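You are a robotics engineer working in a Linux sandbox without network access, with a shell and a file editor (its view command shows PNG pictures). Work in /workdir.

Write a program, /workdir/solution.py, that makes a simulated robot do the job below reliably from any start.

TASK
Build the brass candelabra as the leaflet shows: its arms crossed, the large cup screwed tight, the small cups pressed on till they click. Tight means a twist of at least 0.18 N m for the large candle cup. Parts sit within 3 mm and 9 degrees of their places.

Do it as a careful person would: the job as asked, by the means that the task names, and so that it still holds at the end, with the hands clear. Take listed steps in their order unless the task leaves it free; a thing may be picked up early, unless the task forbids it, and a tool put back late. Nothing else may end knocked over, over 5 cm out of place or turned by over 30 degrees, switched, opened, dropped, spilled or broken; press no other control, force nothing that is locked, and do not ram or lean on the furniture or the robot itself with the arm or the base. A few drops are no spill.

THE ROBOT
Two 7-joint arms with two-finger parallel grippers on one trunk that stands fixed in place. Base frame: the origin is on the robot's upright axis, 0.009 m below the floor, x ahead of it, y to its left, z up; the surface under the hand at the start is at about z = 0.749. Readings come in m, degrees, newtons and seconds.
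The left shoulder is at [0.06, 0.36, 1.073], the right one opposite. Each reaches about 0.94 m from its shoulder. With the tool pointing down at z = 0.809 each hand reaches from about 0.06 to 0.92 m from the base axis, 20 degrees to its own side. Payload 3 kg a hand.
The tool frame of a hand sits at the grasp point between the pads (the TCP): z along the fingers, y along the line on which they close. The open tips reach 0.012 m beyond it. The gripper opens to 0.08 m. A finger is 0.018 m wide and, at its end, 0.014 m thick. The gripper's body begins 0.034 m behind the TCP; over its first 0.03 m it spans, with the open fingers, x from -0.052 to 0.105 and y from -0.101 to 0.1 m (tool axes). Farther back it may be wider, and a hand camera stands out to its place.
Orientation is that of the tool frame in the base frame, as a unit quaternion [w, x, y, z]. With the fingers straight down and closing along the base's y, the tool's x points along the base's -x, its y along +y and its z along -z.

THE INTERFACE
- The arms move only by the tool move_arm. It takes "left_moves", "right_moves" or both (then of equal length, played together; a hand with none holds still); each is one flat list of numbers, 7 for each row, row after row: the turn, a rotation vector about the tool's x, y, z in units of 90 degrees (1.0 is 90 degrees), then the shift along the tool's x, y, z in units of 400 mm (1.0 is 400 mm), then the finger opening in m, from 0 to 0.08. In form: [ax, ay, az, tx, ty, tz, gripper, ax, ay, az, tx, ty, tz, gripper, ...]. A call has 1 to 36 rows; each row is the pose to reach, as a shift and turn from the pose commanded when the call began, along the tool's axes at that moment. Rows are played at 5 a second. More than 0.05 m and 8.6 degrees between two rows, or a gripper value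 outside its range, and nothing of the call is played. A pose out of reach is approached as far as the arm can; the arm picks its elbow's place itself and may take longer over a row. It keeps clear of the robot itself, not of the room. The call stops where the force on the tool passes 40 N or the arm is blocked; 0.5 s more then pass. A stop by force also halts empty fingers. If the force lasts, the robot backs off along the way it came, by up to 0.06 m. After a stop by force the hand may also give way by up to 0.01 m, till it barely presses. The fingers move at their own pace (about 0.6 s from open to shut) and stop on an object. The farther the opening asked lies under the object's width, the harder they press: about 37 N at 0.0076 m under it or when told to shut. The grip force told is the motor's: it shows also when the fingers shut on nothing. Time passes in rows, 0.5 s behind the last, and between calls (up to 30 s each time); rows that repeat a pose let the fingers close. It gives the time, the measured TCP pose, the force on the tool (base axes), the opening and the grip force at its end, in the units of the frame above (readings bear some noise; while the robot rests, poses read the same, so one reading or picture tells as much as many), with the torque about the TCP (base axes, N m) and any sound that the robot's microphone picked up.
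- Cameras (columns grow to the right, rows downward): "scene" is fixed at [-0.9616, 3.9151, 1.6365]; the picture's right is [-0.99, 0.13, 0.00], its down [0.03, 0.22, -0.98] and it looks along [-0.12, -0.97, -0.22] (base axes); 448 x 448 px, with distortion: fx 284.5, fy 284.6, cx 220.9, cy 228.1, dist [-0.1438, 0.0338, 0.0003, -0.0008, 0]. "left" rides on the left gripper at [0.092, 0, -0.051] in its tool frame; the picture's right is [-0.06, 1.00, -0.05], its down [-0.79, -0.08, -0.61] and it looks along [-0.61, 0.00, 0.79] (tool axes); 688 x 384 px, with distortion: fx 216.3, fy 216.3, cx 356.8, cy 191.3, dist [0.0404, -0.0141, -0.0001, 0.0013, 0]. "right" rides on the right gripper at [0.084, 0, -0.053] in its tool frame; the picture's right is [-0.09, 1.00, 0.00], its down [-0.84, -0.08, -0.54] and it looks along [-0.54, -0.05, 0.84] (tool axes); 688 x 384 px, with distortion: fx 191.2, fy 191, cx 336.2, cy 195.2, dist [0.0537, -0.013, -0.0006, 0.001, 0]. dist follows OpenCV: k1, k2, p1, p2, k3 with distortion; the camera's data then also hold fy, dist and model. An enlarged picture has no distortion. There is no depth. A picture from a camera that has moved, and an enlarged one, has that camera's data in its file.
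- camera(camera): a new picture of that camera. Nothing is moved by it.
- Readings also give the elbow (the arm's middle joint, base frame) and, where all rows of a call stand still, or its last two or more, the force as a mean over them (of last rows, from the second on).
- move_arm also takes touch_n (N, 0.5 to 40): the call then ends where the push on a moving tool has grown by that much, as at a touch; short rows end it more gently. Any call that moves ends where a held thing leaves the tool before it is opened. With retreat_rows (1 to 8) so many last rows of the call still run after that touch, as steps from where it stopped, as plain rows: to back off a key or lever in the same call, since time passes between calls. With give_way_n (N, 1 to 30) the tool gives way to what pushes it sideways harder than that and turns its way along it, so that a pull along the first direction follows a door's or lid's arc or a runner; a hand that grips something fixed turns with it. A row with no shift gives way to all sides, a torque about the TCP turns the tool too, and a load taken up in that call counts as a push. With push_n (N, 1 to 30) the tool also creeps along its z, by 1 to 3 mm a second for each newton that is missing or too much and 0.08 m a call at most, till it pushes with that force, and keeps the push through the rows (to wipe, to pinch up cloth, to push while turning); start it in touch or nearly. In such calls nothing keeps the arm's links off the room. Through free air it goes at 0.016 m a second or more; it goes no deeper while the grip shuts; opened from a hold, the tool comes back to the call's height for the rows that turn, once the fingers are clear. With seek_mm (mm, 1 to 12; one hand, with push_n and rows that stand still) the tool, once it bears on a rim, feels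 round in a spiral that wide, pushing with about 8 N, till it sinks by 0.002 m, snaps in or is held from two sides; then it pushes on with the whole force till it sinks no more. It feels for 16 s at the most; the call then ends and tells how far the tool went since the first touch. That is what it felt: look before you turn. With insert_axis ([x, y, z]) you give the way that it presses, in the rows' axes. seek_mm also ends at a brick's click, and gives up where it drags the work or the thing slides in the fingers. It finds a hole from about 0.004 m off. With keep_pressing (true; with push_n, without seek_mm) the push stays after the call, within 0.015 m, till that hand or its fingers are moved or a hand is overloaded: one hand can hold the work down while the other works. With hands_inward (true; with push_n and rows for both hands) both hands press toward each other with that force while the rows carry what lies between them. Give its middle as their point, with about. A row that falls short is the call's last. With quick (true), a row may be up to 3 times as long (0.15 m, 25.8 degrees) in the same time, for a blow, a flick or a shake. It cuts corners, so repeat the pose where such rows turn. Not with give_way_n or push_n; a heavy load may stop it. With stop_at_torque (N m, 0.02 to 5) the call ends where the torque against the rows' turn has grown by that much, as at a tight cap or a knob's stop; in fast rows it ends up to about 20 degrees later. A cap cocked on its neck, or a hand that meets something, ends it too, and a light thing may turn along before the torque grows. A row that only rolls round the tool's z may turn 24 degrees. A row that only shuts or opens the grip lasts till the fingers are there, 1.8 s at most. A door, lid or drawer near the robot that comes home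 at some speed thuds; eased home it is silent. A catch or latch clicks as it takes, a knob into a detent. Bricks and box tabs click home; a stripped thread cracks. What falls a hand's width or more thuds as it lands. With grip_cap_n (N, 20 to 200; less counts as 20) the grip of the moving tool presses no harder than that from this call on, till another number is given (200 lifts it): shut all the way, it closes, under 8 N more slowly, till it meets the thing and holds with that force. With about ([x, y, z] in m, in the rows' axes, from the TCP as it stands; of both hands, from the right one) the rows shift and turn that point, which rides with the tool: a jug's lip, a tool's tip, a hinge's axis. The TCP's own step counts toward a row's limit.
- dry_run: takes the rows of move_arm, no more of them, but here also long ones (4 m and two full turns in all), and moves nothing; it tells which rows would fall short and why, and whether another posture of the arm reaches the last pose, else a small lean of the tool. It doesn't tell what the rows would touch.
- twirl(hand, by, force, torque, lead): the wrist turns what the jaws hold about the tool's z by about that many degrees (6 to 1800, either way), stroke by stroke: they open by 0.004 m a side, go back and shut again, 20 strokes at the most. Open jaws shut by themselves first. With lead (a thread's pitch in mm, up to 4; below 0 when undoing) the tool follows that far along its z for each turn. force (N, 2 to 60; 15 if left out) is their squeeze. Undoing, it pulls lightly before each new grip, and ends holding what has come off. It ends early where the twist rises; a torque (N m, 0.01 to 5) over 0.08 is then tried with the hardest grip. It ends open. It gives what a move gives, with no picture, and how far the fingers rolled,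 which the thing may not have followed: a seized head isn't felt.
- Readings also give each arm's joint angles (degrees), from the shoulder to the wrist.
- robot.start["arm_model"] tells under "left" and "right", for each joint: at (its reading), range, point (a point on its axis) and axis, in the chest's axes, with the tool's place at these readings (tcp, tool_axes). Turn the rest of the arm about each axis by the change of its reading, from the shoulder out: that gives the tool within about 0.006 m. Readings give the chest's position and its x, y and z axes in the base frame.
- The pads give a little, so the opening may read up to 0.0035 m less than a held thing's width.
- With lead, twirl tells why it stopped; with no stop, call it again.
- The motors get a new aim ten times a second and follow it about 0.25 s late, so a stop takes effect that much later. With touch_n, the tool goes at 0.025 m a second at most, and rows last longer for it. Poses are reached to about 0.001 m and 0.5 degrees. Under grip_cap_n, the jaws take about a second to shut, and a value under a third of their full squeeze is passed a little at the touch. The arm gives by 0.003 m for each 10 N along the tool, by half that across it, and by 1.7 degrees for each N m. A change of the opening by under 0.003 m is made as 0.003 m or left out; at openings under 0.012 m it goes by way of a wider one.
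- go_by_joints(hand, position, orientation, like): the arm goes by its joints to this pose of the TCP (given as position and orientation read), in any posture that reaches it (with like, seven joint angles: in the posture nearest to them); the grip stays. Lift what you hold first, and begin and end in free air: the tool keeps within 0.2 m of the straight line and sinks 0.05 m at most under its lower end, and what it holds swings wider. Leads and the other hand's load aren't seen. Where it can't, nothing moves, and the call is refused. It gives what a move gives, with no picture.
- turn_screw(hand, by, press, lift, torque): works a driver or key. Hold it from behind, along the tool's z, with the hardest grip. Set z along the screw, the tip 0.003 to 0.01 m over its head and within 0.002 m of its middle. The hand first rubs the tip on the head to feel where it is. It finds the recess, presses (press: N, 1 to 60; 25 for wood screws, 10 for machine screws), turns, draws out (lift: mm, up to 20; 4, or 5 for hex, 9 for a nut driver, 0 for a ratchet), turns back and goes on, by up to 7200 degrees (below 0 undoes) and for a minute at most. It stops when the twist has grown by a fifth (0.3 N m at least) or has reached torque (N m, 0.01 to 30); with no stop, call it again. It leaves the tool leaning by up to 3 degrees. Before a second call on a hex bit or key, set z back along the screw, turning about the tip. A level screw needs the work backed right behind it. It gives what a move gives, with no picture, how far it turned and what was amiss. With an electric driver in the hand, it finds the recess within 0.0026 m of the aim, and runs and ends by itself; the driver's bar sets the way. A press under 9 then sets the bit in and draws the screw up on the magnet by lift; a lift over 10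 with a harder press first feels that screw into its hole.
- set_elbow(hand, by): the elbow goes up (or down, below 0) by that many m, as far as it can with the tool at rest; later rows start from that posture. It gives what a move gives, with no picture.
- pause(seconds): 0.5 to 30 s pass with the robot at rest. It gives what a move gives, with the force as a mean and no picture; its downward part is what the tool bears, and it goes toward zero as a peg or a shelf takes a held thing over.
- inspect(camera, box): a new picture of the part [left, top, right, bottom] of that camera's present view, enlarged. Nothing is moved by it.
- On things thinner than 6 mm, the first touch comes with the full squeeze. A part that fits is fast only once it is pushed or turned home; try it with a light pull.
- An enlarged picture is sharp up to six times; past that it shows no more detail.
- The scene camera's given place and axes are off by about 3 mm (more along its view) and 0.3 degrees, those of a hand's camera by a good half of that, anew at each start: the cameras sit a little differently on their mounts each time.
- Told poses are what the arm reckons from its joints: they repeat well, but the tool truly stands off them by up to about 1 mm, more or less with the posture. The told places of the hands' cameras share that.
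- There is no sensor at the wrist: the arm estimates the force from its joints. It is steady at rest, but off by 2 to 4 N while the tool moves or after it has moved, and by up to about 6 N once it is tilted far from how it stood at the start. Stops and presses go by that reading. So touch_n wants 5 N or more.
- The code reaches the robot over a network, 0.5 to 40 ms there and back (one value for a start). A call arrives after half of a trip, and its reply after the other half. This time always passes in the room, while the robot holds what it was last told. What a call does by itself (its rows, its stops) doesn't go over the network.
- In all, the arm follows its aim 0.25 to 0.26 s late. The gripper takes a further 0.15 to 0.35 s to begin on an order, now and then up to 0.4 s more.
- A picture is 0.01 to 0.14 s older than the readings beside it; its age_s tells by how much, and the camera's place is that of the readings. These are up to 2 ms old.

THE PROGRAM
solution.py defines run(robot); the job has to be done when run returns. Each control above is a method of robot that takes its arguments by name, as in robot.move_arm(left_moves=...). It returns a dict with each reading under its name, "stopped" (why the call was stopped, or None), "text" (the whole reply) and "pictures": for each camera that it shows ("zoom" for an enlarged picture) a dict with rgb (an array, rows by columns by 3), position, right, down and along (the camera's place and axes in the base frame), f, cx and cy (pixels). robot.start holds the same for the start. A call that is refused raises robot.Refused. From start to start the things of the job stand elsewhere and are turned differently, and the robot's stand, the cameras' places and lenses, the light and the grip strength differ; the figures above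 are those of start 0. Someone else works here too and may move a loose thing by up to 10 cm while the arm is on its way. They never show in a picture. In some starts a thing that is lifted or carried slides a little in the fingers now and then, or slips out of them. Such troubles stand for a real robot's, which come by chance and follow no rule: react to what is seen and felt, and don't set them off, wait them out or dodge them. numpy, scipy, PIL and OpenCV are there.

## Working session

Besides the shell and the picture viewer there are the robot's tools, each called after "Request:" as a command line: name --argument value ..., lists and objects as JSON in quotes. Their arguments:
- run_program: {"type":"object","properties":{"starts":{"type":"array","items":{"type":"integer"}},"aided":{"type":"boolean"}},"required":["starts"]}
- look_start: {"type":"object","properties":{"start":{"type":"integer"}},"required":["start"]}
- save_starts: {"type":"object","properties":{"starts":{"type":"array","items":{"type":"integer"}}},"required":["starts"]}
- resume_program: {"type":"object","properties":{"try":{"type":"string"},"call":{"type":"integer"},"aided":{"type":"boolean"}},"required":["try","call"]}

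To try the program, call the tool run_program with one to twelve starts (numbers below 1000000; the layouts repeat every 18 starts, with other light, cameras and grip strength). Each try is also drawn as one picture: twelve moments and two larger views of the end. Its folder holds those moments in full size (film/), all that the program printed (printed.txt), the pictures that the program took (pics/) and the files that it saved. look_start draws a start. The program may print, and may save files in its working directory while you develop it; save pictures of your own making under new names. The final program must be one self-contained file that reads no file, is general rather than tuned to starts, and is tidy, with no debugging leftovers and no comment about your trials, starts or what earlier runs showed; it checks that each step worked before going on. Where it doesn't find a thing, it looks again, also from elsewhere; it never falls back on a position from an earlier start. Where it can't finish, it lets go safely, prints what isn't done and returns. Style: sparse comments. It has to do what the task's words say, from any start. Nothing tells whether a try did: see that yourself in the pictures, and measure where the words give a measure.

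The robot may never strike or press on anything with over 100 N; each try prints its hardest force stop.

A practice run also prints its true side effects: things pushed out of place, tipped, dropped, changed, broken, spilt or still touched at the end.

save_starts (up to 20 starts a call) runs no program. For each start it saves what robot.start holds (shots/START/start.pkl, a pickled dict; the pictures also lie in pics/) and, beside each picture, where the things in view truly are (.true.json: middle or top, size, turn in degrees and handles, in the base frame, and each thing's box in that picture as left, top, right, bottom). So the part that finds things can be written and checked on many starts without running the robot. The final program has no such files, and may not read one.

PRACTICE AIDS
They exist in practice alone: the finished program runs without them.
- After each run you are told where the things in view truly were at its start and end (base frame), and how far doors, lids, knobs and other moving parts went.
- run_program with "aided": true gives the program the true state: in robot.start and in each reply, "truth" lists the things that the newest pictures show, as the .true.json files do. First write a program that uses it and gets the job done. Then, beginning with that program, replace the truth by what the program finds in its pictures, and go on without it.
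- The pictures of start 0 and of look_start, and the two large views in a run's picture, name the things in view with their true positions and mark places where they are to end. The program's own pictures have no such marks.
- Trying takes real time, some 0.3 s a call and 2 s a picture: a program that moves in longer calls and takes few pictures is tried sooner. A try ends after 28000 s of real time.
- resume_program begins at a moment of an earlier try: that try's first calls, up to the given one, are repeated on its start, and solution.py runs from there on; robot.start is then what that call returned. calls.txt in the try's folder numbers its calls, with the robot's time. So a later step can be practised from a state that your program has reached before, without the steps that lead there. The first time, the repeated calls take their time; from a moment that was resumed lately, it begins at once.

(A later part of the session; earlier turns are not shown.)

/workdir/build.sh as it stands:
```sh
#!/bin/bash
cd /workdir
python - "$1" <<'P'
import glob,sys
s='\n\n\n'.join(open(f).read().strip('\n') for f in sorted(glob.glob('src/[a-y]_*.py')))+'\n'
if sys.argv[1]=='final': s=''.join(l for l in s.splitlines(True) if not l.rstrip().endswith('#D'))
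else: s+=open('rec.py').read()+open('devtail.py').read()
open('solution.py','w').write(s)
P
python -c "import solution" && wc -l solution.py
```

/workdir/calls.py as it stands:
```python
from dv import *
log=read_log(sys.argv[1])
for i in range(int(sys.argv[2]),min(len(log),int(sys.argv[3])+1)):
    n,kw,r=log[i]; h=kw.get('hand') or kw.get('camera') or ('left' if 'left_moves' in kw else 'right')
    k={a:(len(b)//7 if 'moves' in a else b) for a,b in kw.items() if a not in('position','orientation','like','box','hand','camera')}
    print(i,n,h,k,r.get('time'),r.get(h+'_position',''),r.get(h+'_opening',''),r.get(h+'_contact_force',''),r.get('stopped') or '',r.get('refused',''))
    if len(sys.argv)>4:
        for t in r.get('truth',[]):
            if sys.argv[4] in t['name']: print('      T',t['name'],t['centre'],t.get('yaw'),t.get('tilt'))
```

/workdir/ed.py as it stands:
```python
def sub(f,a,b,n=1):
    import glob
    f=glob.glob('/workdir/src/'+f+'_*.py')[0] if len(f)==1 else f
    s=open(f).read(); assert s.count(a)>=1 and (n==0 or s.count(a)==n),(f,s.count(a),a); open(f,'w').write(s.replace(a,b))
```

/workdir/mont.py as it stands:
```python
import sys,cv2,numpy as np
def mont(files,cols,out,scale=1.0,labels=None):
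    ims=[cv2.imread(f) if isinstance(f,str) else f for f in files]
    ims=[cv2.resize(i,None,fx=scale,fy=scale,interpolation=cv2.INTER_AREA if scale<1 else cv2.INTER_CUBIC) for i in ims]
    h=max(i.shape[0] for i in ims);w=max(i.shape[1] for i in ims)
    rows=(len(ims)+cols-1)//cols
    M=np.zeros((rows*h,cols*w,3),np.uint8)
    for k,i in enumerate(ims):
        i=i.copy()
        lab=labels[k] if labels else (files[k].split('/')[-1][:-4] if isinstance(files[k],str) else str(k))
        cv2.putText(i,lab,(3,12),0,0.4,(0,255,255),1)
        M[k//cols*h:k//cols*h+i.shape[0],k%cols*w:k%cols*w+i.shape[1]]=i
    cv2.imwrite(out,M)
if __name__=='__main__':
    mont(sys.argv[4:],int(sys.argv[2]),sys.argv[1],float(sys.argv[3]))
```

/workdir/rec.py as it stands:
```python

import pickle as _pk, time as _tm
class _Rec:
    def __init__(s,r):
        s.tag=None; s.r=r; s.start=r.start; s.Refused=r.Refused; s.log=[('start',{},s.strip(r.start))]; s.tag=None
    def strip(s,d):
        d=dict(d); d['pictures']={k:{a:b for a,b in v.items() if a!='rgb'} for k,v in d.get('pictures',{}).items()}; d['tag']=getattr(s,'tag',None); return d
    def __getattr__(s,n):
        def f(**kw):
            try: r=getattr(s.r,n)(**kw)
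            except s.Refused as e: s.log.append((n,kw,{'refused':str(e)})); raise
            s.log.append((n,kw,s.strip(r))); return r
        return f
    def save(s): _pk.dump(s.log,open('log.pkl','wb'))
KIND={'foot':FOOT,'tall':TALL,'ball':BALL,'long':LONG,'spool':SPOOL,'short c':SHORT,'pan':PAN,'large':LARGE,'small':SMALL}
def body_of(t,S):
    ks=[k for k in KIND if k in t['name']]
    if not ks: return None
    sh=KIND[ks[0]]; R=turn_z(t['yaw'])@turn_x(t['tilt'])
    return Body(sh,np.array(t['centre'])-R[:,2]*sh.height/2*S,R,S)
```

```bash
cd /workdir && python judge.py 036; for k in 8 2 16; do echo == $k; grep -E "SABOTAGE|DRAG|drag|TROUBLE|PONDER" runs/036_start$k/dbg.txt | cut -c1-160; done; sed -n '/^297 /,/^42[0-9] /p' runs/036_start8/dbg.txt | cut -c1-170 | head -40; python calls.py runs/036_start8 298 305 ball | cut -c1-250
```

```text
036_start16 stack 1.1 cups 1.0 arms vs rod [0, 0] cross 90 snaps 4 thuds 0 twist [0.3, 0.31, 0.48] 
036_start2 stack 1.1 cups 0.9 arms vs rod [0, 0] cross 90 snaps 4 thuds 1 twist [0.36, 0.59, 0.67] 
036_start8 stack 1.2 cups 1.1 arms vs rod [0, 0] cross 90 snaps 4 thuds 0 twist [0.32, 0.45, 0.5] 
== 8
125 165 SABOTAGE tall stem piece [0.7269 -0.1389 0.7526] 81.9
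204 281 SABOTAGE stem ball [0.7574 -0.0946 0.7525] 81.85
297 364   PONDER [0.7445 -0.0899 0.7481] 4 stem ball [0.7544 -0.0967 0.7477] 90 0.6053
297 364 DRAG stem ball right 5.109 [0.7544 -0.0967 0.7494] [-0.10 -0.05 0.00] -20
302 376    drag fit [0.79 0.03 0.00] 0.5512
303 381 TROUBLE the right hand met something
395 466   PONDER [0.7432 -0.0932 0.7481] 7 stem ball [0.7531 -0.0969 0.7487] 112 0.4578
395 466 DRAG stem ball right 5.606 [0.7531 -0.0969 0.7501] [-0.11 0.00 0.00] 35
401 478    drag fit [0.49 0.50 0.00] 0.3394
404 489    dragged [-109.79 -0.18 0.95] 0.0348
511 640 SABOTAGE stem spool [0.6793 -0.3797 0.7493] 82.02
521 652 DRAG stem spool right 2.618 [0.6763 -0.3751 0.7494] [-0.11 0.00 0.00] -20
527 662    drag fit [-0.50 -0.94 0.00] 0.5723
530 673    dragged [-109.81 -0.06 2.19] 0.0234
753 1090 TROUBLE the small cup is not as it seemed
811 1168 SABOTAGE small cup [0.6954 -0.3226 0.7470] 81.76
893 1270 DRAG small cup right 3.851 [0.6892 -0.3268 0.7494] [-0.11 0.00 0.00] -20
900 1284    drag fit [-1.07 1.14 0.00] 0.5711
903 1295    dragged [-109.15 0.46 1.09] 0.0236
== 2
96 115 TROUBLE the small cup is not as it seemed
141 188 SABOTAGE tall stem piece [0.7045 -0.3674 0.7628] 82.63
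218 304 SABOTAGE stem ball [0.7251 -0.3670 0.7597] 81.83
227 315 DRAG stem ball right 1.295 [0.7220 -0.3653 0.7581] [-0.11 0.00 0.00] -20
233 324    drag fit [-0.95 -0.57 0.00] 0.6287
236 334    dragged [-110.42 -0.68 2.20] 0.0323
312 444 TROUBLE the long arm slipped out of the fingers
334 473 TROUBLE the long arm slipped out of the fingers
492 673 SABOTAGE large cup [0.7289 -0.3531 0.7568] 90.28
501 683 DRAG large cup right 2.574 [0.7243 -0.3457 0.7569] [-0.11 0.00 0.00] -20
507 693    drag fit [-1.06 -0.03 0.00] 0.6432
510 704    dragged [-109.62 -0.36 2.52] 0.0451
611 945 SABOTAGE small cup [0.7725 -0.2113 0.7570] 90.19
814 1240 DRAG small cup right 3.056 [0.7736 -0.2126 0.7569] [-0.10 0.05 0.00] -20
821 1253    drag fit [-1.28 0.51 0.00] 0.6094
824 1264    dragged [-96.12 54.91 2.12] 0.0236
== 16
284 361 SABOTAGE large cup [0.6383 -0.2055 0.7611] 90.51
398 651 SABOTAGE small cup [0.6435 -0.2060 0.7589] 82.05
457 726 SABOTAGE small cup [0.6212 -0.2047 0.7779] 82.02
297 364   PONDER [0.7445 -0.0899 0.7481] 4 stem ball [0.7544 -0.0967 0.7477] 90 0.6053
297 364 MOUNT stem ball inf
297 364 DRAG stem ball right 5.109 [0.7544 -0.0967 0.7494] [-0.10 -0.05 0.00] -20
302 376    drag fit [0.79 0.03 0.00] 0.5512
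303 381 TROUBLE the right hand met something
309 388   see [0.7447 -0.0935 0.7481] []
310 388   see [0.6598 0.0341 0.7481] []
314 392   see [0.6717 0.0331 0.7481] []
321 402   see [0.7459 -0.0902 0.7481] []
325 405   see [0.7450 -0.0871 0.7481] []
326 405   see [0.5671 0.3573 0.7481] []
327 405   see [0.6167 0.4398 0.7481] []
328 405   see [0.5525 -0.3103 0.7481] []
335 414   see [0.7481 -0.0919 0.7481] []
342 422   see [0.7467 -0.0918 0.7481] []
343 422   see [0.6733 0.0303 0.7481] []
344 422   see [0.6728 -0.2502 0.7481] []
349 426   see [0.7430 -0.0917 0.7481] []
350 426   see [0.4708 0.0266 0.7481] []
351 426   see [0.6454 0.0531 0.7481] []
352 426   see [0.5659 0.3379 0.7481] []
356 430   see [0.7465 -0.0934 0.7481] []
357 430   see [0.6470 0.4342 0.7481] []
358 430   see [0.5771 0.3397 0.7481] []
359 430   see [0.6685 0.0325 0.7481] []
363 434   see [0.7435 -0.0944 0.7481] []
364 434   see [0.6432 0.4320 0.7481] []
371 442   see [0.7454 -0.0875 0.7481] []
372 442   see [0.6212 0.4507 0.7481] []
377 447   see [0.7444 -0.0932 0.7481] []
378 447   see [0.6617 0.0372 0.7481] []
382 450   see [0.7454 -0.0918 0.7481] []
383 450   see [0.5596 0.3316 0.7481] []
387 454   see [0.5615 0.3333 0.7481] []
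395 466   see [0.7373 -0.0920 0.7481] []
395 466   PONDER [0.7432 -0.0932 0.7481] 7 stem ball [0.7531 -0.0969 0.7487] 112 0.4578
395 466 MOUNT stem ball inf
395 466 DRAG stem ball right 5.606 [0.7531 -0.0969 0.7501] [-0.11 0.00 0.00] 35
401 478    drag fit [0.49 0.50 0.00] 0.3394
404 489    dragged [-109.79 -0.18 0.95] 0.0348
298 move_arm right {'right_moves': 2} 370.0 [0.389, -0.4779, 0.9415] 0.08 [0.8, -0.9, -1.5]  
299 go_by_joints right {} 373.0 [0.6143, -0.3422, 0.9291] 0.08 [0.7, 0.5, -2.0]  
300 go_by_joints right {} 375.2 [0.7233, -0.092, 0.8337] 0.08 [1.0, -1.7, -0.8]  
301 pause right {'seconds': 0.5} 376.2 [0.7235, -0.0922, 0.8339] 0.08 [1.2, -1.6, -0.7]  
302 inspect right {} None     
      T copper-banded stem ball [0.755, -0.096, 0.749] 86.0 90
303 move_arm right {'right_moves': 19, 'touch_n': 8} 381.1 [0.7554, -0.0964, 0.7535] 0.08 [-0.4, -0.7, 2.1] stopped in row 19 (right hand): the force on the tool changed by as much as was asked; the commanded pose now lies on the row's line, as far a
      T copper-banded stem ball [0.755, -0.096, 0.749] 86.0 90
304 move_arm right {'right_moves': 9} 383.4 [0.7235, -0.0917, 0.8386] 0.08 [0.3, -1.2, -1.6]  
      T copper-banded stem ball [0.755, -0.096, 0.749] 86.0 90
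305 go_by_joints right {} 385.2 [0.7052, -0.114, 0.9962] 0.08 [0.5, -0.7, 0.3]  
      T copper-banded stem ball [0.755, -0.096, 0.749] 86.0 90
```

```bash
cd /workdir && ./build.sh final && python lint.py; awk 'length>120' solution.py | wc -l; grep -c "dbg\|#D\|SABOTAGE\|truth" solution.py; grep -n "    def dragging" -A36 solution.py; grep -n "    def shift" -A22 solution.py; sed -n 1,40p solution.py; grep -n "#" solution.py
```

```text
2070 solution.py
unused def run
unused local edges {'step'}
unused local edges {'eye'}
undefined set()
0
0
1416:    def dragging(self, part):
1417-        """A hand, its pose for a pinch anywhere on the part, and a shift that slides the part into the open."""
1418-        def drawback(shift):
1419-            way = points + np.multiply.outer((0.3, 0.6, 1), shift)[:, None]
1420-            jostled = np.mean((others.distance(way) < 0.008) | (bench.inset(way) < 0.03))
1421-            end = way[-1].mean(0)
1422-            return 30 * (jostled + max(0, 0.15 - others.tree.query(end + 0.07 * UP)[0])) + stretch(hand, end)
1423-
1424-        bench, points, best = self.bench, part.world(part.shape.skin), (np.inf, None)
1425-        itself, way_in = Obstacles(points, bench.z, bench.borders[0]), ((0, HOVER), (0, HOVER / 2))
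1426-        for hand, hold in itertools.product(self.hands, pinch_points(part)):
1427-            others = self.obstacles(hand, part)
1428-            shifts = sorted([*ring(0.06, 0.002, 12), *ring(0.11, 0.002, 12)], key=drawback)[:4]
1429-            top = points[np.linalg.norm((points - hold)[:, :2], axis=1) < 0.02, 2].max()
1430-            for (rise, short), tilt in itertools.product(PINCHES, (0, -20, 20, -30, 35, 50, 60)):
1431-                place = np.r_[hold[:2], max(hold[2], bench.z + lowest_tcp(tilt)) + rise]
1432-                extra = 150 * np.hypot(rise, short) + abs(tilt) / 40
1433-                if place[2] > top + 0.005 or extra + drawback(shifts[0]) > best[0]:
1434-                    continue
1435-                frames = [attitude(yaw, tilt) for yaw in yaws_for(hand, hold)]
1436-                poses = [(place - short * R[:, 2] * [1, 1, 0], R) for R in frames]
1437-                costs = np.maximum(self.rate(hand, poses, others, WIDE, way_in, 0.004),
1438-                                   self.rate(hand, poses, itself, WIDE, way_in))
1439-                for i, shift in itertools.product(costs.argsort()[:min(4, np.isfinite(costs).sum())], shifts):
1440-                    p, R = poses[i]
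1441-                    more = self.rate(hand, [(p + k * shift, R) for k in (0.3, 0.6, 1)], others, 0.05).max()
1442-                    best = cheapest([best, (extra + costs[i] + more + drawback(shift), (hand, p, R, shift))])
1443-        return best
1444-
1445-    def foot_move(self, lane):
1446-        """A hand, its axes and the spot to which it can carry the foot."""
1447-        bench, options = self.bench, []
1448-        (hold, width), frames = bench.handle(), [attitude(yaw) for yaw in YAWS]
1449-        cups = [body for body in bench.built() if body.shape is SMALL]
1450-        for hand, other in (self.hands, self.hands[::-1]):
1451-            obstacles = self.among(hand, bench.loose)
1452-            gripping = self.rate(hand, [(hold, R) for R in frames], self.among(hand, cups), width + 0.02)
488:    def shift(self, body):
489-        return ((self.camera.project(body.world(self.points)) - self.pixels) * self.normals).sum(1)
490-
491-    def support(self, shifts, width):
492-        """How much edge lies under the points, for each row of shifts."""
493-        near = self.strength.copy()
494-        for k in range(1, min(int(2.5 * width) + 1, self.half)):
495-            fade = np.exp(-0.5 * (k / width) ** 2)
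496-            near[:, k:] = np.maximum(near[:, k:], fade * self.strength[:, :-k])
497-            near[:, :-k] = np.maximum(near[:, :-k], fade * self.strength[:, k:])
498-        near[:, [0, -1]] = 0
499-        columns = np.clip(shifts + self.half + 0.5, 0, 2 * self.half).astype(int)
500-        return near[np.arange(len(near)), columns].mean(-1)
501-
502-    def nearest(self, shifts, width):
503-        weights = self.strength * np.exp(-0.5 * ((self.places - shifts[:, None]) / width) ** 2)
504-        rows, best = np.arange(len(weights)), weights.argmax(1)
505-        return self.places[rows, best], weights[rows, best]
506-
507-
508-def fit(scene, spread, reach):
509-    """Finds the numbers x for which the (shot, body) of scene(x) lie best on the pictures' edges.
510-
--
1875:    def shift(self, parts, seat):
1876-        """Moves one of the parts to an open place, upright if it can; or else the thing that is in its way."""
1877-        option = self.planner.indirect(parts, self.planner.takers(seat))
1878-        if not np.isfinite(option[0]):
1879-            if any(map(self.drag, parts)):
1880-                return
1881-            try:
1882-                blocker, lane = self.planner.in_the_way(parts[0])
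1883-            except NoWay:
1884-                self.bench.loose.remove(parts[0])
1885-                raise
1886-            if blocker not in self.bench.loose:
1887-                self.move_foot(lane)
1888-                return
1889-            option = self.planner.indirect([blocker], self.hands, lane)
1890-        grasp, spots = chosen(option, f"get at the {seat.shape.name}")
1891-        self.pick(grasp)
1892-        self.set_down(grasp.hand, spots)
1893-
1894-    def make_room(self):
1895-        """Moves a part that is hard to get at, or will be once the candelabra has grown; tells if there was one."""
1896-        bench = self.bench
1897-        self.scout.survey(self.missing())
"""Builds the brass candelabra, finding its parts by fitting their shapes to the hands' pictures."""
import collections
import contextlib
import copy
import functools
import itertools

import cv2
import numpy as np
from scipy.optimize import least_squares
from scipy.sparse.csgraph import dijkstra
from scipy.spatial import cKDTree
from scipy.spatial.transform import Rotation

UP = np.array([0.0, 0.0, 1.0])
HANDS = ("left", "right")
SIDE = {"left": 1, "right": -1}


class Trouble(Exception):
    """A step did not work."""


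class NoWay(Trouble):
    """An arm can't get to where it is wanted."""


class Slip(Trouble):
    """A part has left the fingers."""


class Upset(Trouble):
    """A step did not work, and the candelabra may have been moved."""


def turn_x(angle):
    c, s = np.cos(np.radians(angle)), np.sin(np.radians(angle))
    return np.array([[1, 0, 0], [0, c, -s], [0, s, c]])


89:# ---------------------------------------------------------------- shapes, in mm at nominal size
315:# ---------------------------------------------------------------- pictures
456:# ---------------------------------------------------------------- fitting shapes to edges
618:# ---------------------------------------------------------------- arms
919:# ---------------------------------------------------------------- the table and what is on it
943:        # Till the table is mapped, it is taken to fill the hands' reach.
1126:# ---------------------------------------------------------------- choosing grasps and places
1133:# Where the pads hold a part, and its width there.
1137:# How far over and short of a part the TCP may stay (m), where there is room for the finger tips only.
1518:# ---------------------------------------------------------------- looking round
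1521:# Yaw, tilt and distance of the hand.
1667:# ---------------------------------------------------------------- handling parts
1669:# Sideways offsets (m) at which a hole is tried; the error is largest along the camera's view.
1672:# Twists in N m. The wrist's readings are rough, so they have to pass TIGHT clearly and more than once.
1773:# ---------------------------------------------------------------- building
1954:        # A part that slips away now may well land in its place.
```

```bash
cd /workdir && python - <<'E'
from ed import sub
sub('g','''                self.bench.loose.remove(parts[0])
''','''                self.bench.loose.remove(parts[0])  # so that it is looked for anew
''')
E
./build.sh final && cp solution.py bak/final_037.py && cp -r src bak/src_037; md5sum solution.py
```

```text
2070 solution.py
a214a2d869737bbf156c438dae53fd22  solution.py
```

Request:
run_program --starts '[5004,5005,5006,5007,5008,5009,5010,5011,5012]'

```text
start 5004: the program ran to its end; ended at 1126 s after 665 calls; force stops 0; side effects: none; picture: runs/037_start5004/film.png
truly, at the start (base frame, m): tall stem piece middle [0.795, 0.15, 0.781], turned -1.0 degrees; copper-banded stem ball middle [0.494, -0.164, 0.762], turned 162.0 degrees; long candelabra arm middle [0.736, -0.415, 0.768], turned 101.0 degrees; short stem spool middle [0.548, -0.29, 0.764], turned -101.0 degrees; short candelabra arm middle [0.746, 0.342, 0.768], turned -109.0 degrees; drip pan middle [0.55, 0.057, 0.757], turned -128.0 degrees; large candle cup middle [0.63, -0.119, 0.765], turned -10.0 degrees; small candle cup middle [0.484, 0.09, 0.762], turned -128.0 degrees; small candle cup middle [0.715, -0.226, 0.762], turned 44.0 degrees; small candle cup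 middle [0.505, -0.025, 0.762], turned -104.0 degrees; small candle cup middle [0.807, 0.093, 0.762], turned 118.0 degrees; candelabra leaflet middle [0.953, -0.398, 0.878], turned -108.0 degrees; candelabra foot middle [0.66, -0.011, 0.857], turned -87.0 degrees
truly, at the end (base frame, m): tall stem piece middle [0.66, -0.011, 0.814], turned 171.0 degrees; copper-banded stem ball middle [0.661, -0.011, 0.858], turned -158.0 degrees; long candelabra arm middle [0.66, -0.011, 0.889], turned 92.0 degrees; short stem spool middle [0.661, -0.01, 0.904], turned -75.0 degrees; small candle cup middle [0.656, 0.089, 0.916], turned -99.0 degrees; small candle cup middle [0.665, -0.11, 0.916], turned -46.0 degrees
The large cup is tight, at a twist of about 0.40 N m.
The candelabra is built; all of the small cups have clicked.

start 5005: the program ran to its end; ended at 1323 s after 783 calls; force stops 0; side effects: none; picture: runs/037_start5005/film.png
truly, at the start (base frame, m): copper-banded stem ball middle [0.485, 0.152, 0.76], turned 23.0 degrees; long candelabra arm middle [0.465, 0.269, 0.766], turned 14.0 degrees; short candelabra arm middle [0.486, -0.403, 0.766], turned 176.0 degrees; large candle cup middle [0.618, 0.12, 0.763], turned 151.0 degrees; small candle cup middle [0.421, -0.195, 0.761], turned -176.0 degrees; small candle cup middle [0.501, -0.213, 0.761], turned 138.0 degrees; small candle cup middle [0.427, -0.09, 0.761], turned 57.0 degrees; candelabra leaflet middle [0.769, -0.274, 0.876], turned -95.0 degrees; candelabra foot middle [0.565, 0.013, 0.854], turned -125.0 degrees
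truly, at the end (base frame, m): tall stem piece middle [0.565, 0.014, 0.811], turned -59.0 degrees; copper-banded stem ball middle [0.566, 0.014, 0.855], turned 51.0 degrees; long candelabra arm middle [0.565, 0.013, 0.885], turned 55.0 degrees; short stem spool middle [0.566, 0.013, 0.9], turned -172.0 degrees; short candelabra arm middle [0.565, 0.013, 0.932], turned -35.0 degrees; drip pan middle [0.565, 0.013, 0.94], turned -28.0 degrees; large candle cup middle [0.566, 0.013, 0.967], turned -145.0 degrees; small candle cup middle [0.621, -0.025, 0.958], turned -97.0 degrees; small candle cup middle [0.51, -0.067, 0.911], turned -92.0 degrees
Trying again, as the stem ball slipped out of the fingers.
Trying again, as the stem spool slipped out of the fingers.
The large cup is tight, at a twist of about 0.48 N m.
The candelabra is built; all of the small cups have clicked.

start 5006: the program ran to its end; ended at 984 s after 602 calls; force stops 0; side effects: none; picture: runs/037_start5006/film.png
truly, at the start (base frame, m): tall stem piece middle [0.597, 0.115, 0.769], turned -110.0 degrees; copper-banded stem ball middle [0.498, 0.038, 0.751], turned 111.0 degrees; long candelabra arm middle [0.577, 0.322, 0.757], turned -81.0 degrees; short stem spool middle [0.73, 0.273, 0.753], turned -110.0 degrees; short candelabra arm middle [0.662, -0.099, 0.756], turned -89.0 degrees; drip pan middle [0.819, 0.178, 0.746], turned -90.0 degrees; large candle cup middle [0.553, -0.239, 0.753], turned 121.0 degrees; small candle cup middle [0.643, -0.225, 0.751], turned -117.0 degrees; small candle cup middle [0.466, 0.145, 0.751], turned 40.0 degrees; small candle cup middle [0.719, 0.17, 0.751], turned -49.0 degrees; small candle cup middle [0.466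, -0.075, 0.751], turned 26.0 degrees; candelabra leaflet middle [0.871, -0.235, 0.863], turned -108.0 degrees; candelabra foot middle [0.694, 0.068, 0.84], turned -106.0 degrees
truly, at the end (base frame, m): tall stem piece middle [0.695, 0.068, 0.8], turned -128.0 degrees; copper-banded stem ball middle [0.695, 0.068, 0.841], turned 70.0 degrees; long candelabra arm middle [0.695, 0.069, 0.87], turned -106.0 degrees; drip pan middle [0.695, 0.068, 0.922], turned -18.0 degrees; large candle cup middle [0.695, 0.069, 0.948], turned -36.0 degrees; small candle cup middle [0.669, -0.021, 0.895], turned -68.0 degrees
Trying again, as the tall stem piece is no longer where it was.
The large cup is tight, at a twist of about 0.52 N m.
The candelabra is built; all of the small cups have clicked.

start 5007: the program ran to its end; ended at 755 s after 493 calls; force stops 0; side effects: none; picture: runs/037_start5007/film.png
truly, at the start (base frame, m): tall stem piece middle [0.577, 0.439, 0.779], turned -152.0 degrees; copper-banded stem ball middle [0.601, -0.056, 0.761], turned 121.0 degrees; long candelabra arm middle [0.656, 0.362, 0.767], turned -165.0 degrees; short stem spool middle [0.594, 0.071, 0.763], turned 130.0 degrees; short candelabra arm middle [0.648, -0.193, 0.767], turned 92.0 degrees; drip pan middle [0.807, 0.275, 0.756], turned -96.0 degrees; large candle cup middle [0.525, 0.109, 0.764], turned -82.0 degrees; small candle cup middle [0.647, 0.525, 0.764], turned -107.0 degrees; small candle cup middle [0.71, 0.304, 0.764], turned -64.0 degrees; small candle cup middle [0.57, -0.108, 0.764], turned 76.0 degrees; small candle cup middle [0.724, -0.142, 0.764], turned 143.0 degrees; candelabra foot middle [0.714, 0.157, 0.853],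 turned -68.0 degrees
truly, at the end (base frame, m): tall stem piece middle [0.713, 0.157, 0.812], turned 107.0 degrees; copper-banded stem ball middle [0.713, 0.156, 0.854], turned -109.0 degrees; long candelabra arm middle [0.713, 0.157, 0.884], turned -160.0 degrees; drip pan middle [0.713, 0.157, 0.938], turned -14.0 degrees; small candle cup middle [0.803, 0.19, 0.91], turned -160.0 degrees
The large cup is tight, at a twist of about 0.43 N m.
The candelabra is built; all of the small cups have clicked.

start 5008: the program ran to its end; ended at 1230 s after 765 calls; force stops 0; side effects: none; picture: runs/037_start5008/film.png
truly, at the start (base frame, m): tall stem piece middle [0.573, -0.064, 0.764], turned -75.0 degrees; copper-banded stem ball middle [0.509, -0.038, 0.746], turned -162.0 degrees; long candelabra arm middle [0.593, -0.315, 0.751], turned 106.0 degrees; short stem spool middle [0.551, 0.072, 0.748], turned 116.0 degrees; short candelabra arm middle [0.593, 0.264, 0.751], turned 125.0 degrees; drip pan middle [0.474, 0.326, 0.74], turned -18.0 degrees; large candle cup middle [0.577, -0.164, 0.748], turned -23.0 degrees; small candle cup middle [0.65, -0.075, 0.746], turned 109.0 degrees; small candle cup middle [0.501, -0.304, 0.746], turned 121.0 degrees; small candle cup middle [0.43, -0.035, 0.746], turned -56.0 degrees; small candle cup middle [0.644, -0.149, 0.746], turned -8.0 degrees; candelabra foot middle [0.648, 0.054, 0.838], turned -63.0 degrees; candelabra leaflet middle [0.863, -0.226, 0.859], turned -105.0 degrees
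truly, at the end (base frame, m): tall stem piece middle [0.648, 0.053, 0.796], turned 57.0 degrees; copper-banded stem ball middle [0.648, 0.054, 0.839], turned 81.0 degrees; long candelabra arm middle [0.648, 0.054, 0.868], turned 117.0 degrees; short candelabra arm middle [0.648, 0.054, 0.915], turned 28.0 degrees; drip pan middle [0.648, 0.053, 0.922], turned -91.0 degrees; large candle cup middle [0.648, 0.054, 0.95], turned -95.0 degrees; small candle cup middle [0.707, 0.085, 0.941], turned 38.0 degrees; small candle cup middle [0.589, 0.023, 0.941], turned -70.0 degrees; small candle cup middle [0.693, -0.031, 0.894], turned -52.0 degrees; small candle cup middle [0.604, 0.139, 0.894], turned -169.0 degrees
Trying again, as the small cup slipped out of the fingers.
Trying again, as the stem ball slipped out of the fingers.
The large cup is tight, at a twist of about 0.40 N m.
Trying again, as the small cup slipped out of the fingers.
Trying again, as the small cup is not as it seemed.
The candelabra is built; all of the small cups have clicked.

start 5009: the program ran to its end; ended at 1102 s after 688 calls; force stops 0; side effects: none; picture: runs/037_start5009/film.png
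truly, at the start (base frame, m): tall stem piece middle [0.482, -0.005, 0.773], turned -48.0 degrees; copper-banded stem ball middle [0.616, -0.402, 0.756], turned 91.0 degrees; long candelabra arm middle [0.508, 0.33, 0.762], turned 119.0 degrees; short stem spool middle [0.555, -0.073, 0.758], turned 51.0 degrees; short candelabra arm middle [0.483, -0.176, 0.762], turned 1.0 degrees; drip pan middle [0.829, 0.101, 0.752], turned -170.0 degrees; large candle cup middle [0.678, -0.174, 0.759], turned -107.0 degrees; small candle cup middle [0.76, 0.133, 0.757], turned -157.0 degrees; small candle cup middle [0.666, 0.184, 0.757], turned -14.0 degrees; small candle cup middle [0.507, 0.173, 0.757], turned 45.0 degrees; small candle cup middle [0.655, -0.039, 0.757], turned 19.0 degrees; candelabra foot middle [0.668, 0.081, 0.84], turned -139.0 degrees
truly, at the end (base frame, m): tall stem piece middle [0.668, 0.081, 0.802], turned -68.0 degrees; copper-banded stem ball middle [0.668, 0.081, 0.841], turned -157.0 degrees; long candelabra arm middle [0.668, 0.081, 0.869], turned 130.0 degrees; short stem spool middle [0.668, 0.081, 0.882], turned 62.0 degrees; drip pan middle [0.667, 0.081, 0.918], turned -1.0 degrees; large candle cup middle [0.668, 0.081, 0.943], turned 30.0 degrees; small candle cup middle [0.724, 0.014, 0.892], turned 120.0 degrees
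The large cup is tight, at a twist of about 0.52 N m.
Trying again, as the small cup slipped out of the fingers.
The candelabra is built; all of the small cups have clicked.

start 5010: the program ran to its end; ended at 776 s after 523 calls; force stops 0; side effects: none; picture: runs/037_start5010/film.png
truly, at the start (base frame, m): tall stem piece middle [0.878, 0.006, 0.76], turned 42.0 degrees; copper-banded stem ball middle [0.659, -0.164, 0.742], turned 45.0 degrees; long candelabra arm middle [0.678, -0.28, 0.748], turned -113.0 degrees; short stem spool middle [0.478, -0.273, 0.744], turned 128.0 degrees; short candelabra arm middle [0.774, 0.367, 0.748], turned 27.0 degrees; drip pan middle [0.851, 0.14, 0.738], turned 173.0 degrees; large candle cup middle [0.718, 0.209, 0.745], turned -84.0 degrees; small candle cup middle [0.556, 0.168, 0.745], turned 105.0 degrees; small candle cup middle [0.592, 0.216, 0.745], turned -84.0 degrees; small candle cup middle [0.489, -0.119, 0.745], turned -95.0 degrees; small candle cup middle [0.536, -0.135, 0.745], turned -147.0 degrees; candelabra foot middle [0.635, 0.067, 0.83], turned -99.0 degrees; candelabra leaflet middle [0.866, -0.266, 0.86], turned -83.0 degrees
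truly, at the end (base frame, m): tall stem piece middle [0.634, 0.069, 0.79], turned -122.0 degrees; copper-banded stem ball middle [0.634, 0.069, 0.831], turned -167.0 degrees; long candelabra arm middle [0.634, 0.069, 0.859], turned -102.0 degrees; short stem spool middle [0.634, 0.069, 0.873], turned 157.0 degrees; drip pan middle [0.635, 0.068, 0.91], turned 87.0 degrees; large candle cup middle [0.634, 0.069, 0.936], turned 38.0 degrees; small candle cup middle [0.615, -0.021, 0.883], turned -170.0 degrees; small candle cup middle [0.652, 0.158, 0.883], turned -111.0 degrees
The large cup is tight, at a twist of about 0.44 N m.
The candelabra is built; all of the small cups have clicked.

start 5011: the program ran to its end; ended at 809 s after 539 calls; force stops 0; side effects: none; picture: runs/037_start5011/film.png
truly, at the start (base frame, m): tall stem piece middle [0.39, 0.434, 0.772], turned 51.0 degrees; copper-banded stem ball middle [0.37, 0.105, 0.755], turned -147.0 degrees; long candelabra arm middle [0.524, 0.507, 0.76], turned 86.0 degrees; short stem spool middle [0.396, -0.022, 0.757], turned -111.0 degrees; short candelabra arm middle [0.477, -0.123, 0.76], turned 34.0 degrees; drip pan middle [0.401, 0.275, 0.75], turned 165.0 degrees; large candle cup middle [0.338, 0.268, 0.757], turned -162.0 degrees; small candle cup middle [0.55, 0.346, 0.758], turned 64.0 degrees; small candle cup middle [0.348, 0.358, 0.758], turned 105.0 degrees; small candle cup middle [0.628, 0.023, 0.758], turned 34.0 degrees; small candle cup middle [0.644, 0.293, 0.758], turned -146.0 degrees; candelabra foot middle [0.554, 0.228, 0.841], turned -95.0 degrees; candelabra leaflet middle [0.803, 0.012, 0.873], turned -88.0 degrees
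truly, at the end (base frame, m): tall stem piece middle [0.553, 0.229, 0.802], turned 15.0 degrees; copper-banded stem ball middle [0.554, 0.228, 0.842], turned -129.0 degrees; long candelabra arm middle [0.553, 0.228, 0.87], turned 85.0 degrees; drip pan middle [0.553, 0.229, 0.92], turned -39.0 degrees; large candle cup middle [0.553, 0.228, 0.945], turned -97.0 degrees; small candle cup middle [0.546, 0.139, 0.894], turned -2.0 degrees
Trying again, as the large cup is not as it seemed.
The large cup is tight, at a twist of about 0.38 N m.
The candelabra is built; all of the small cups have clicked.

start 5012: the program ran to its end; ended at 790 s after 512 calls; force stops 0; side effects: none; picture: runs/037_start5012/film.png
truly, at the start (base frame, m): tall stem piece middle [0.42, 0.224, 0.762], turned 60.0 degrees; copper-banded stem ball middle [0.457, -0.234, 0.744], turned 80.0 degrees; long candelabra arm middle [0.596, -0.296, 0.75], turned 41.0 degrees; short stem spool middle [0.467, -0.132, 0.746], turned 109.0 degrees; short candelabra arm middle [0.606, 0.397, 0.75], turned -121.0 degrees; drip pan middle [0.671, 0.057, 0.739], turned -103.0 degrees; large candle cup middle [0.715, 0.209, 0.747], turned -68.0 degrees; small candle cup middle [0.522, 0.208, 0.747], turned 9.0 degrees; small candle cup middle [0.452, 0.103, 0.747], turned -82.0 degrees; small candle cup middle [0.396, -0.089, 0.747], turned 99.0 degrees; candelabra leaflet middle [0.821, -0.239, 0.857], turned -105.0 degrees; candelabra foot middle [0.522, 0.002, 0.832], turned -143.0 degrees
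truly, at the end (base frame, m): tall stem piece middle [0.522, 0.003, 0.792], turned 12.0 degrees; copper-banded stem ball middle [0.522, 0.002, 0.833], turned -174.0 degrees; long candelabra arm middle [0.521, 0.002, 0.861], turned 126.0 degrees; short stem spool middle [0.522, 0.003, 0.875], turned 161.0 degrees; small candle cup middle [0.576, -0.072, 0.886], turned 94.0 degrees
Trying again, as the short arm is no longer where it was.
The large cup is tight, at a twist of about 0.46 N m.
The candelabra is built; all of the small cups have clicked.
```

```bash
cd /workdir; cat ends.py; ls runs/037_start5004/pics | tail -16
```

```text
import glob,sys,cv2,numpy as np
from mont import mont
fs=[];ls=[]
for d in sorted(glob.glob(f'runs/{sys.argv[1]}_*')):
    im=cv2.imread(d+'/film.png'); fs.append(im[620:980,640:1280]); ls.append(d[5:])
mont(fs,3,'v/a.png',0.75,ls)
695_zoom.json
695_zoom.png
696_zoom.json
696_zoom.png
709_zoom.json
709_zoom.png
712_zoom.json
712_zoom.png
713_zoom.json
713_zoom.png
714_zoom.json
714_zoom.png
715_zoom.json
715_zoom.png
716_zoom.json
716_zoom.png
```

Request:
run_program --starts '[5013,5014,5015,5016,5017,5018,5019,5020,5021]'

```text
start 5013: the program ran to its end; ended at 820 s after 558 calls; force stops 0; side effects: none; picture: runs/038_start5013/film.png
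truly, at the start (base frame, m): tall stem piece middle [0.48, 0.023, 0.771], turned 114.0 degrees; copper-banded stem ball middle [0.432, -0.093, 0.753], turned -176.0 degrees; long candelabra arm middle [0.552, -0.069, 0.758], turned 93.0 degrees; short stem spool middle [0.633, -0.244, 0.755], turned 13.0 degrees; short candelabra arm middle [0.666, 0.435, 0.758], turned -159.0 degrees; drip pan middle [0.629, 0.296, 0.747], turned -100.0 degrees; large candle cup middle [0.525, 0.235, 0.755], turned 78.0 degrees; small candle cup middle [0.888, 0.15, 0.756], turned 175.0 degrees; small candle cup middle [0.654, 0.231, 0.756], turned -153.0 degrees; small candle cup middle [0.672, -0.184, 0.756], turned 119.0 degrees; small candle cup middle [0.43, -0.176, 0.756], turned 100.0 degrees; candelabra foot middle [0.656, 0.088, 0.846], turned -92.0 degrees
truly, at the end (base frame, m): tall stem piece middle [0.655, 0.091, 0.804], turned 65.0 degrees; copper-banded stem ball middle [0.656, 0.09, 0.847], turned 74.0 degrees; long candelabra arm middle [0.657, 0.091, 0.877], turned 83.0 degrees; short candelabra arm middle [0.656, 0.091, 0.923], turned 173.0 degrees; drip pan middle [0.656, 0.091, 0.931], turned -55.0 degrees; large candle cup middle [0.656, 0.091, 0.959], turned 152.0 degrees; small candle cup middle [0.668, 0.187, 0.903], turned 49.0 degrees; small candle cup middle [0.645, -0.005, 0.903], turned 171.0 degrees
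The large cup is tight, at a twist of about 0.40 N m.
The candelabra is built; all of the small cups have clicked.

start 5014: the program ran to its end; ended at 1069 s after 629 calls; force stops 0; side effects: none; picture: runs/038_start5014/film.png
truly, at the start (base frame, m): tall stem piece middle [0.705, 0.479, 0.778], turned 57.0 degrees; copper-banded stem ball middle [0.41, 0.319, 0.759], turned -131.0 degrees; long candelabra arm middle [0.503, -0.127, 0.765], turned -99.0 degrees; short stem spool middle [0.411, -0.177, 0.761], turned 179.0 degrees; short candelabra arm middle [0.563, 0.485, 0.765], turned -46.0 degrees; drip pan middle [0.682, 0.312, 0.754], turned 24.0 degrees; large candle cup middle [0.383, 0.001, 0.762], turned 33.0 degrees; small candle cup middle [0.422, 0.171, 0.759], turned 100.0 degrees; small candle cup middle [0.67, -0.247, 0.759], turned 10.0 degrees; small candle cup middle [0.311, 0.45, 0.759], turned 20.0 degrees; small candle cup middle [0.369, -0.086, 0.759], turned -99.0 degrees; candelabra leaflet middle [0.834, -0.157, 0.88], turned -90.0 degrees; candelabra foot middle [0.577, 0.146, 0.855], turned -123.0 degrees
truly, at the end (base frame, m): long candelabra arm middle [0.577, 0.146, 0.887], turned -123.0 degrees; short candelabra arm middle [0.577, 0.146, 0.935], turned -33.0 degrees; large candle cup middle [0.577, 0.146, 0.972], turned -3.0 degrees; small candle cup middle [0.522, 0.062, 0.914], turned -66.0 degrees; small candle cup middle [0.632, 0.23, 0.914], turned -70.0 degrees
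Trying again, as the tall stem piece is not as it seemed.
The large cup is tight, at a twist of about 0.59 N m.
The candelabra is built; all of the small cups have clicked.

start 5015: the program ran to its end; ended at 806 s after 526 calls; force stops 0; side effects: none; picture: runs/038_start5015/film.png
truly, at the start (base frame, m): tall stem piece middle [0.645, 0.101, 0.765], turned 57.0 degrees; copper-banded stem ball middle [0.431, -0.208, 0.747], turned 170.0 degrees; long candelabra arm middle [0.611, 0.257, 0.753], turned -69.0 degrees; short stem spool middle [0.489, 0.241, 0.749], turned 134.0 degrees; short candelabra arm middle [0.557, -0.26, 0.752], turned 93.0 degrees; drip pan middle [0.451, 0.086, 0.742], turned 48.0 degrees; large candle cup middle [0.4, -0.156, 0.749], turned 177.0 degrees; small candle cup middle [0.582, 0.078, 0.75], turned -41.0 degrees; small candle cup middle [0.749, -0.011, 0.75], turned 40.0 degrees; small candle cup middle [0.61, -0.374, 0.75], turned 4.0 degrees; small candle cup middle [0.625, -0.302, 0.75], turned -44.0 degrees; candelabra foot middle [0.644, -0.03, 0.839], turned -39.0 degrees; candelabra leaflet middle [0.882, -0.386, 0.866], turned -104.0 degrees
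truly, at the end (base frame, m): tall stem piece middle [0.644, -0.029, 0.798], turned -93.0 degrees; copper-banded stem ball middle [0.644, -0.03, 0.84], turned -86.0 degrees; long candelabra arm middle [0.645, -0.029, 0.87], turned -129.0 degrees; short stem spool middle [0.644, -0.03, 0.885], turned 112.0 degrees; short candelabra arm middle [0.644, -0.029, 0.917], turned 141.0 degrees; drip pan middle [0.644, -0.03, 0.925], turned 44.0 degrees; large candle cup middle [0.644, -0.029, 0.952], turned -129.0 degrees; small candle cup middle [0.705, 0.046, 0.896], turned -95.0 degrees; small candle cup middle [0.696, -0.072, 0.943], turned 57.0 degrees; small candle cup middle [0.584, -0.105, 0.896], turned -30.0 degrees
The large cup is tight, at a twist of about 0.52 N m.
The candelabra is built; all of the small cups have clicked.

start 5016: the program ran to its end; ended at 778 s after 506 calls; force stops 0; side effects: none; picture: runs/038_start5016/film.png
truly, at the start (base frame, m): tall stem piece middle [0.547, 0.229, 0.769], turned 69.0 degrees; long candelabra arm middle [0.41, 0.483, 0.757], turned -177.0 degrees; short stem spool middle [0.44, -0.233, 0.753], turned 101.0 degrees; short candelabra arm middle [0.39, -0.058, 0.757], turned -145.0 degrees; drip pan middle [0.493, 0.308, 0.746], turned 61.0 degrees; large candle cup middle [0.338, 0.016, 0.753], turned -40.0 degrees; small candle cup middle [0.634, 0.381, 0.754], turned 131.0 degrees; small candle cup middle [0.371, -0.138, 0.754], turned 42.0 degrees; small candle cup middle [0.55, -0.217, 0.754], turned -67.0 degrees; candelabra leaflet middle [0.745, -0.129, 0.871], turned -83.0 degrees; candelabra foot middle [0.472, 0.098, 0.843], turned -130.0 degrees
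truly, at the end (base frame, m): tall stem piece middle [0.472, 0.098, 0.802], turned 31.0 degrees; long candelabra arm middle [0.472, 0.098, 0.874], turned 50.0 degrees; short candelabra arm middle [0.472, 0.098, 0.921], turned -40.0 degrees; small candle cup middle [0.534, 0.172, 0.901], turned 40.0 degrees; small candle cup middle [0.409, 0.024, 0.901], turned -136.0 degrees
The large cup is tight, at a twist of about 0.44 N m.
The candelabra is built; all of the small cups have clicked.

start 5017: the program ran to its end; ended at 869 s after 538 calls; force stops 0; side effects: none; picture: runs/038_start5017/film.png
truly, at the start (base frame, m): tall stem piece middle [0.769, -0.031, 0.781], turned 37.0 degrees; copper-banded stem ball middle [0.562, -0.282, 0.762], turned 89.0 degrees; long candelabra arm middle [0.507, -0.265, 0.768], turned -113.0 degrees; short stem spool middle [0.485, 0.273, 0.764], turned -65.0 degrees; short candelabra arm middle [0.714, 0.307, 0.768], turned -17.0 degrees; drip pan middle [0.76, 0.092, 0.757], turned -152.0 degrees; large candle cup middle [0.483, -0.036, 0.765], turned 77.0 degrees; small candle cup middle [0.489, 0.026, 0.765], turned 24.0 degrees; small candle cup middle [0.423, -0.156, 0.765], turned 129.0 degrees; small candle cup middle [0.685, 0.13, 0.765], turned 98.0 degrees; small candle cup middle [0.386, -0.295, 0.765], turned -93.0 degrees; candelabra foot middle [0.617, 0.021, 0.856], turned -61.0 degrees; candelabra leaflet middle [0.838, -0.333, 0.891], turned -100.0 degrees
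truly, at the end (base frame, m): tall stem piece middle [0.617, 0.02, 0.814], turned -26.0 degrees; copper-banded stem ball middle [0.617, 0.02, 0.857], turned -154.0 degrees; long candelabra arm middle [0.616, 0.021, 0.887], turned -60.0 degrees; short candelabra arm middle [0.617, 0.021, 0.934], turned -150.0 degrees; large candle cup middle [0.617, 0.021, 0.97], turned 16.0 degrees; small candle cup middle [0.665, -0.064, 0.913], turned -118.0 degrees
The large cup is tight, at a twist of about 0.55 N m.
The candelabra is built; all of the small cups have clicked.

start 5018: the program ran to its end; ended at 828 s after 549 calls; force stops 0; side effects: none; picture: runs/038_start5018/film.png
truly, at the start (base frame, m): tall stem piece middle [0.483, 0.348, 0.763], turned 117.0 degrees; copper-banded stem ball middle [0.425, 0.214, 0.744], turned -27.0 degrees; long candelabra arm middle [0.567, 0.349, 0.75], turned -131.0 degrees; short stem spool middle [0.762, 0.35, 0.746], turned 151.0 degrees; short candelabra arm middle [0.456, -0.254, 0.75], turned -33.0 degrees; drip pan middle [0.846, 0.283, 0.739], turned 18.0 degrees; large candle cup middle [0.738, 0.23, 0.747], turned -90.0 degrees; small candle cup middle [0.414, -0.051, 0.748], turned -153.0 degrees; small candle cup middle [0.591, -0.28, 0.748], turned -143.0 degrees; small candle cup middle [0.518, -0.214, 0.748], turned 142.0 degrees; small candle cup middle [0.453, 0.005, 0.748], turned -122.0 degrees; candelabra leaflet middle [0.88, -0.127, 0.871], turned -108.0 degrees; candelabra foot middle [0.65, 0.075, 0.839], turned -88.0 degrees
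truly, at the end (base frame, m): tall stem piece middle [0.65, 0.077, 0.796], turned 25.0 degrees; long candelabra arm middle [0.649, 0.077, 0.87], turned 88.0 degrees; large candle cup middle [0.65, 0.077, 0.953], turned 16.0 degrees; small candle cup middle [0.647, -0.021, 0.896], turned -122.0 degrees; small candle cup middle [0.652, 0.175, 0.896], turned -96.0 degrees
Trying again, as the long arm slipped out of the fingers.
Trying again, as the drip pan slipped out of the fingers.
The large cup is tight, at a twist of about 0.37 N m.
The candelabra is built; all of the small cups have clicked.

start 5019: the program ran to its end; ended at 748 s after 492 calls; force stops 0; side effects: none; picture: runs/038_start5019/film.png
truly, at the start (base frame, m): tall stem piece middle [0.755, 0.198, 0.762], turned 79.0 degrees; copper-banded stem ball middle [0.623, 0.23, 0.745], turned -23.0 degrees; long candelabra arm middle [0.451, -0.122, 0.75], turned -7.0 degrees; short stem spool middle [0.568, -0.067, 0.747], turned -9.0 degrees; short candelabra arm middle [0.361, 0.082, 0.75], turned -87.0 degrees; drip pan middle [0.738, 0.273, 0.74], turned 116.0 degrees; large candle cup middle [0.56, 0.187, 0.747], turned 162.0 degrees; small candle cup middle [0.603, -0.272, 0.748], turned 137.0 degrees; small candle cup middle [0.385, -0.235, 0.748], turned 59.0 degrees; small candle cup middle [0.517, -0.011, 0.748], turned -21.0 degrees; small candle cup middle [0.44, 0.288, 0.748], turned -42.0 degrees; candelabra leaflet middle [0.779, -0.157, 0.856], turned -95.0 degrees; candelabra foot middle [0.604, 0.086, 0.833], turned -58.0 degrees
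truly, at the end (base frame, m): tall stem piece middle [0.604, 0.087, 0.793], turned -71.0 degrees; long candelabra arm middle [0.605, 0.086, 0.863], turned -57.0 degrees; large candle cup middle [0.604, 0.086, 0.941], turned -57.0 degrees; small candle cup middle [0.554, 0.163, 0.888], turned 94.0 degrees; small candle cup middle [0.655, 0.009, 0.888], turned 50.0 degrees
The large cup is tight, at a twist of about 0.43 N m.
The candelabra is built; all of the small cups have clicked.

start 5020: the program ran to its end; ended at 823 s after 552 calls; force stops 0; side effects: none; picture: runs/038_start5020/film.png
truly, at the start (base frame, m): tall stem piece middle [0.668, 0.143, 0.773], turned -124.0 degrees; copper-banded stem ball middle [0.5, -0.054, 0.756], turned 12.0 degrees; long candelabra arm middle [0.471, 0.315, 0.761], turned 134.0 degrees; short stem spool middle [0.448, 0.036, 0.758], turned -38.0 degrees; short candelabra arm middle [0.527, -0.193, 0.761], turned -75.0 degrees; drip pan middle [0.7, 0.277, 0.751], turned 56.0 degrees; small candle cup middle [0.581, 0.277, 0.759], turned -85.0 degrees; small candle cup middle [0.428, 0.162, 0.759], turned -126.0 degrees; small candle cup middle [0.439, -0.072, 0.759], turned -160.0 degrees; small candle cup middle [0.576, -0.035, 0.759], turned -71.0 degrees; candelabra leaflet middle [0.757, -0.183, 0.883], turned -92.0 degrees; candelabra foot middle [0.561, 0.096, 0.841], turned -127.0 degrees
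truly, at the end (base frame, m): tall stem piece middle [0.561, 0.097, 0.803], turned 128.0 degrees; copper-banded stem ball middle [0.56, 0.096, 0.842], turned -7.0 degrees; long candelabra arm middle [0.56, 0.097, 0.87], turned 49.0 degrees; short stem spool middle [0.561, 0.097, 0.884], turned -1.0 degrees; short candelabra arm middle [0.561, 0.096, 0.913], turned -39.0 degrees; drip pan middle [0.561, 0.097, 0.92], turned -5.0 degrees; large candle cup middle [0.56, 0.097, 0.945], turned -66.0 degrees; small candle cup middle [0.502, 0.029, 0.894], turned 0.0 degrees; small candle cup middle [0.619, 0.164, 0.894], turned 147.0 degrees; small candle cup middle [0.609, 0.058, 0.937], turned -54.0 degrees
Trying again, as the stem ball is not as it seemed.
The large cup is tight, at a twist of about 0.43 N m.
The candelabra is built; all of the small cups have clicked.

start 5021: the program ran to its end; ended at 789 s after 512 calls; force stops 0; side effects: none; picture: runs/038_start5021/film.png
truly, at the start (base frame, m): tall stem piece middle [0.717, 0.213, 0.77], turned 158.0 degrees; copper-banded stem ball middle [0.43, -0.187, 0.752], turned -94.0 degrees; long candelabra arm middle [0.548, 0.399, 0.758], turned -91.0 degrees; short stem spool middle [0.309, -0.171, 0.754], turned -168.0 degrees; short candelabra arm middle [0.446, -0.057, 0.758], turned 104.0 degrees; drip pan middle [0.357, 0.146, 0.747], turned -134.0 degrees; large candle cup middle [0.391, 0.204, 0.755], turned -106.0 degrees; small candle cup middle [0.648, 0.123, 0.755], turned -79.0 degrees; small candle cup middle [0.326, 0.081, 0.755], turned 140.0 degrees; small candle cup middle [0.376, 0.019, 0.755], turned -147.0 degrees; small candle cup middle [0.48, -0.259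, 0.755], turned 54.0 degrees; candelabra foot middle [0.552, 0.102, 0.841], turned -146.0 degrees
truly, at the end (base frame, m): tall stem piece middle [0.552, 0.102, 0.801], turned 74.0 degrees; copper-banded stem ball middle [0.552, 0.103, 0.842], turned 49.0 degrees; long candelabra arm middle [0.552, 0.103, 0.871], turned -56.0 degrees; short stem spool middle [0.552, 0.102, 0.885], turned -174.0 degrees; small candle cup middle [0.605, 0.026, 0.896], turned 145.0 degrees; small candle cup middle [0.5, 0.18, 0.896], turned 175.0 degrees
The large cup is tight, at a twist of about 0.56 N m.
The candelabra is built; all of the small cups have clicked.
```

```bash
cd /workdir; python - <<'E'
import glob,cv2,numpy as np
for tag,out in (('037','v/a.png'),('038','v/b.png')):
    rows=[]
    for d in sorted(glob.glob(f'runs/{tag}_*')):
        fs=sorted(glob.glob(d+'/pics/*_zoom.png'),key=lambda f:int(f.split('/')[-1].split('_')[0]))[-5:]
        ims=[]
        for f in fs:
            im=cv2.imread(f); h,w=im.shape[:2]; c=im[:,(w-int(h*1.15))//2:(w+int(h*1.15))//2]; ims.append(cv2.resize(c,(196,170),interpolation=cv2.INTER_AREA))
        e=cv2.resize(cv2.imread(d+'/film.png')[620:980,640:1280],(302,170),interpolation=cv2.INTER_AREA)
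        r=np.hstack(ims+[e]); cv2.putText(r,d[-4:],(3,14),0,0.5,(255,255,255),1); rows.append(r)
    cv2.imwrite(out,np.vstack(rows))
E
```

```text
(no output)
```

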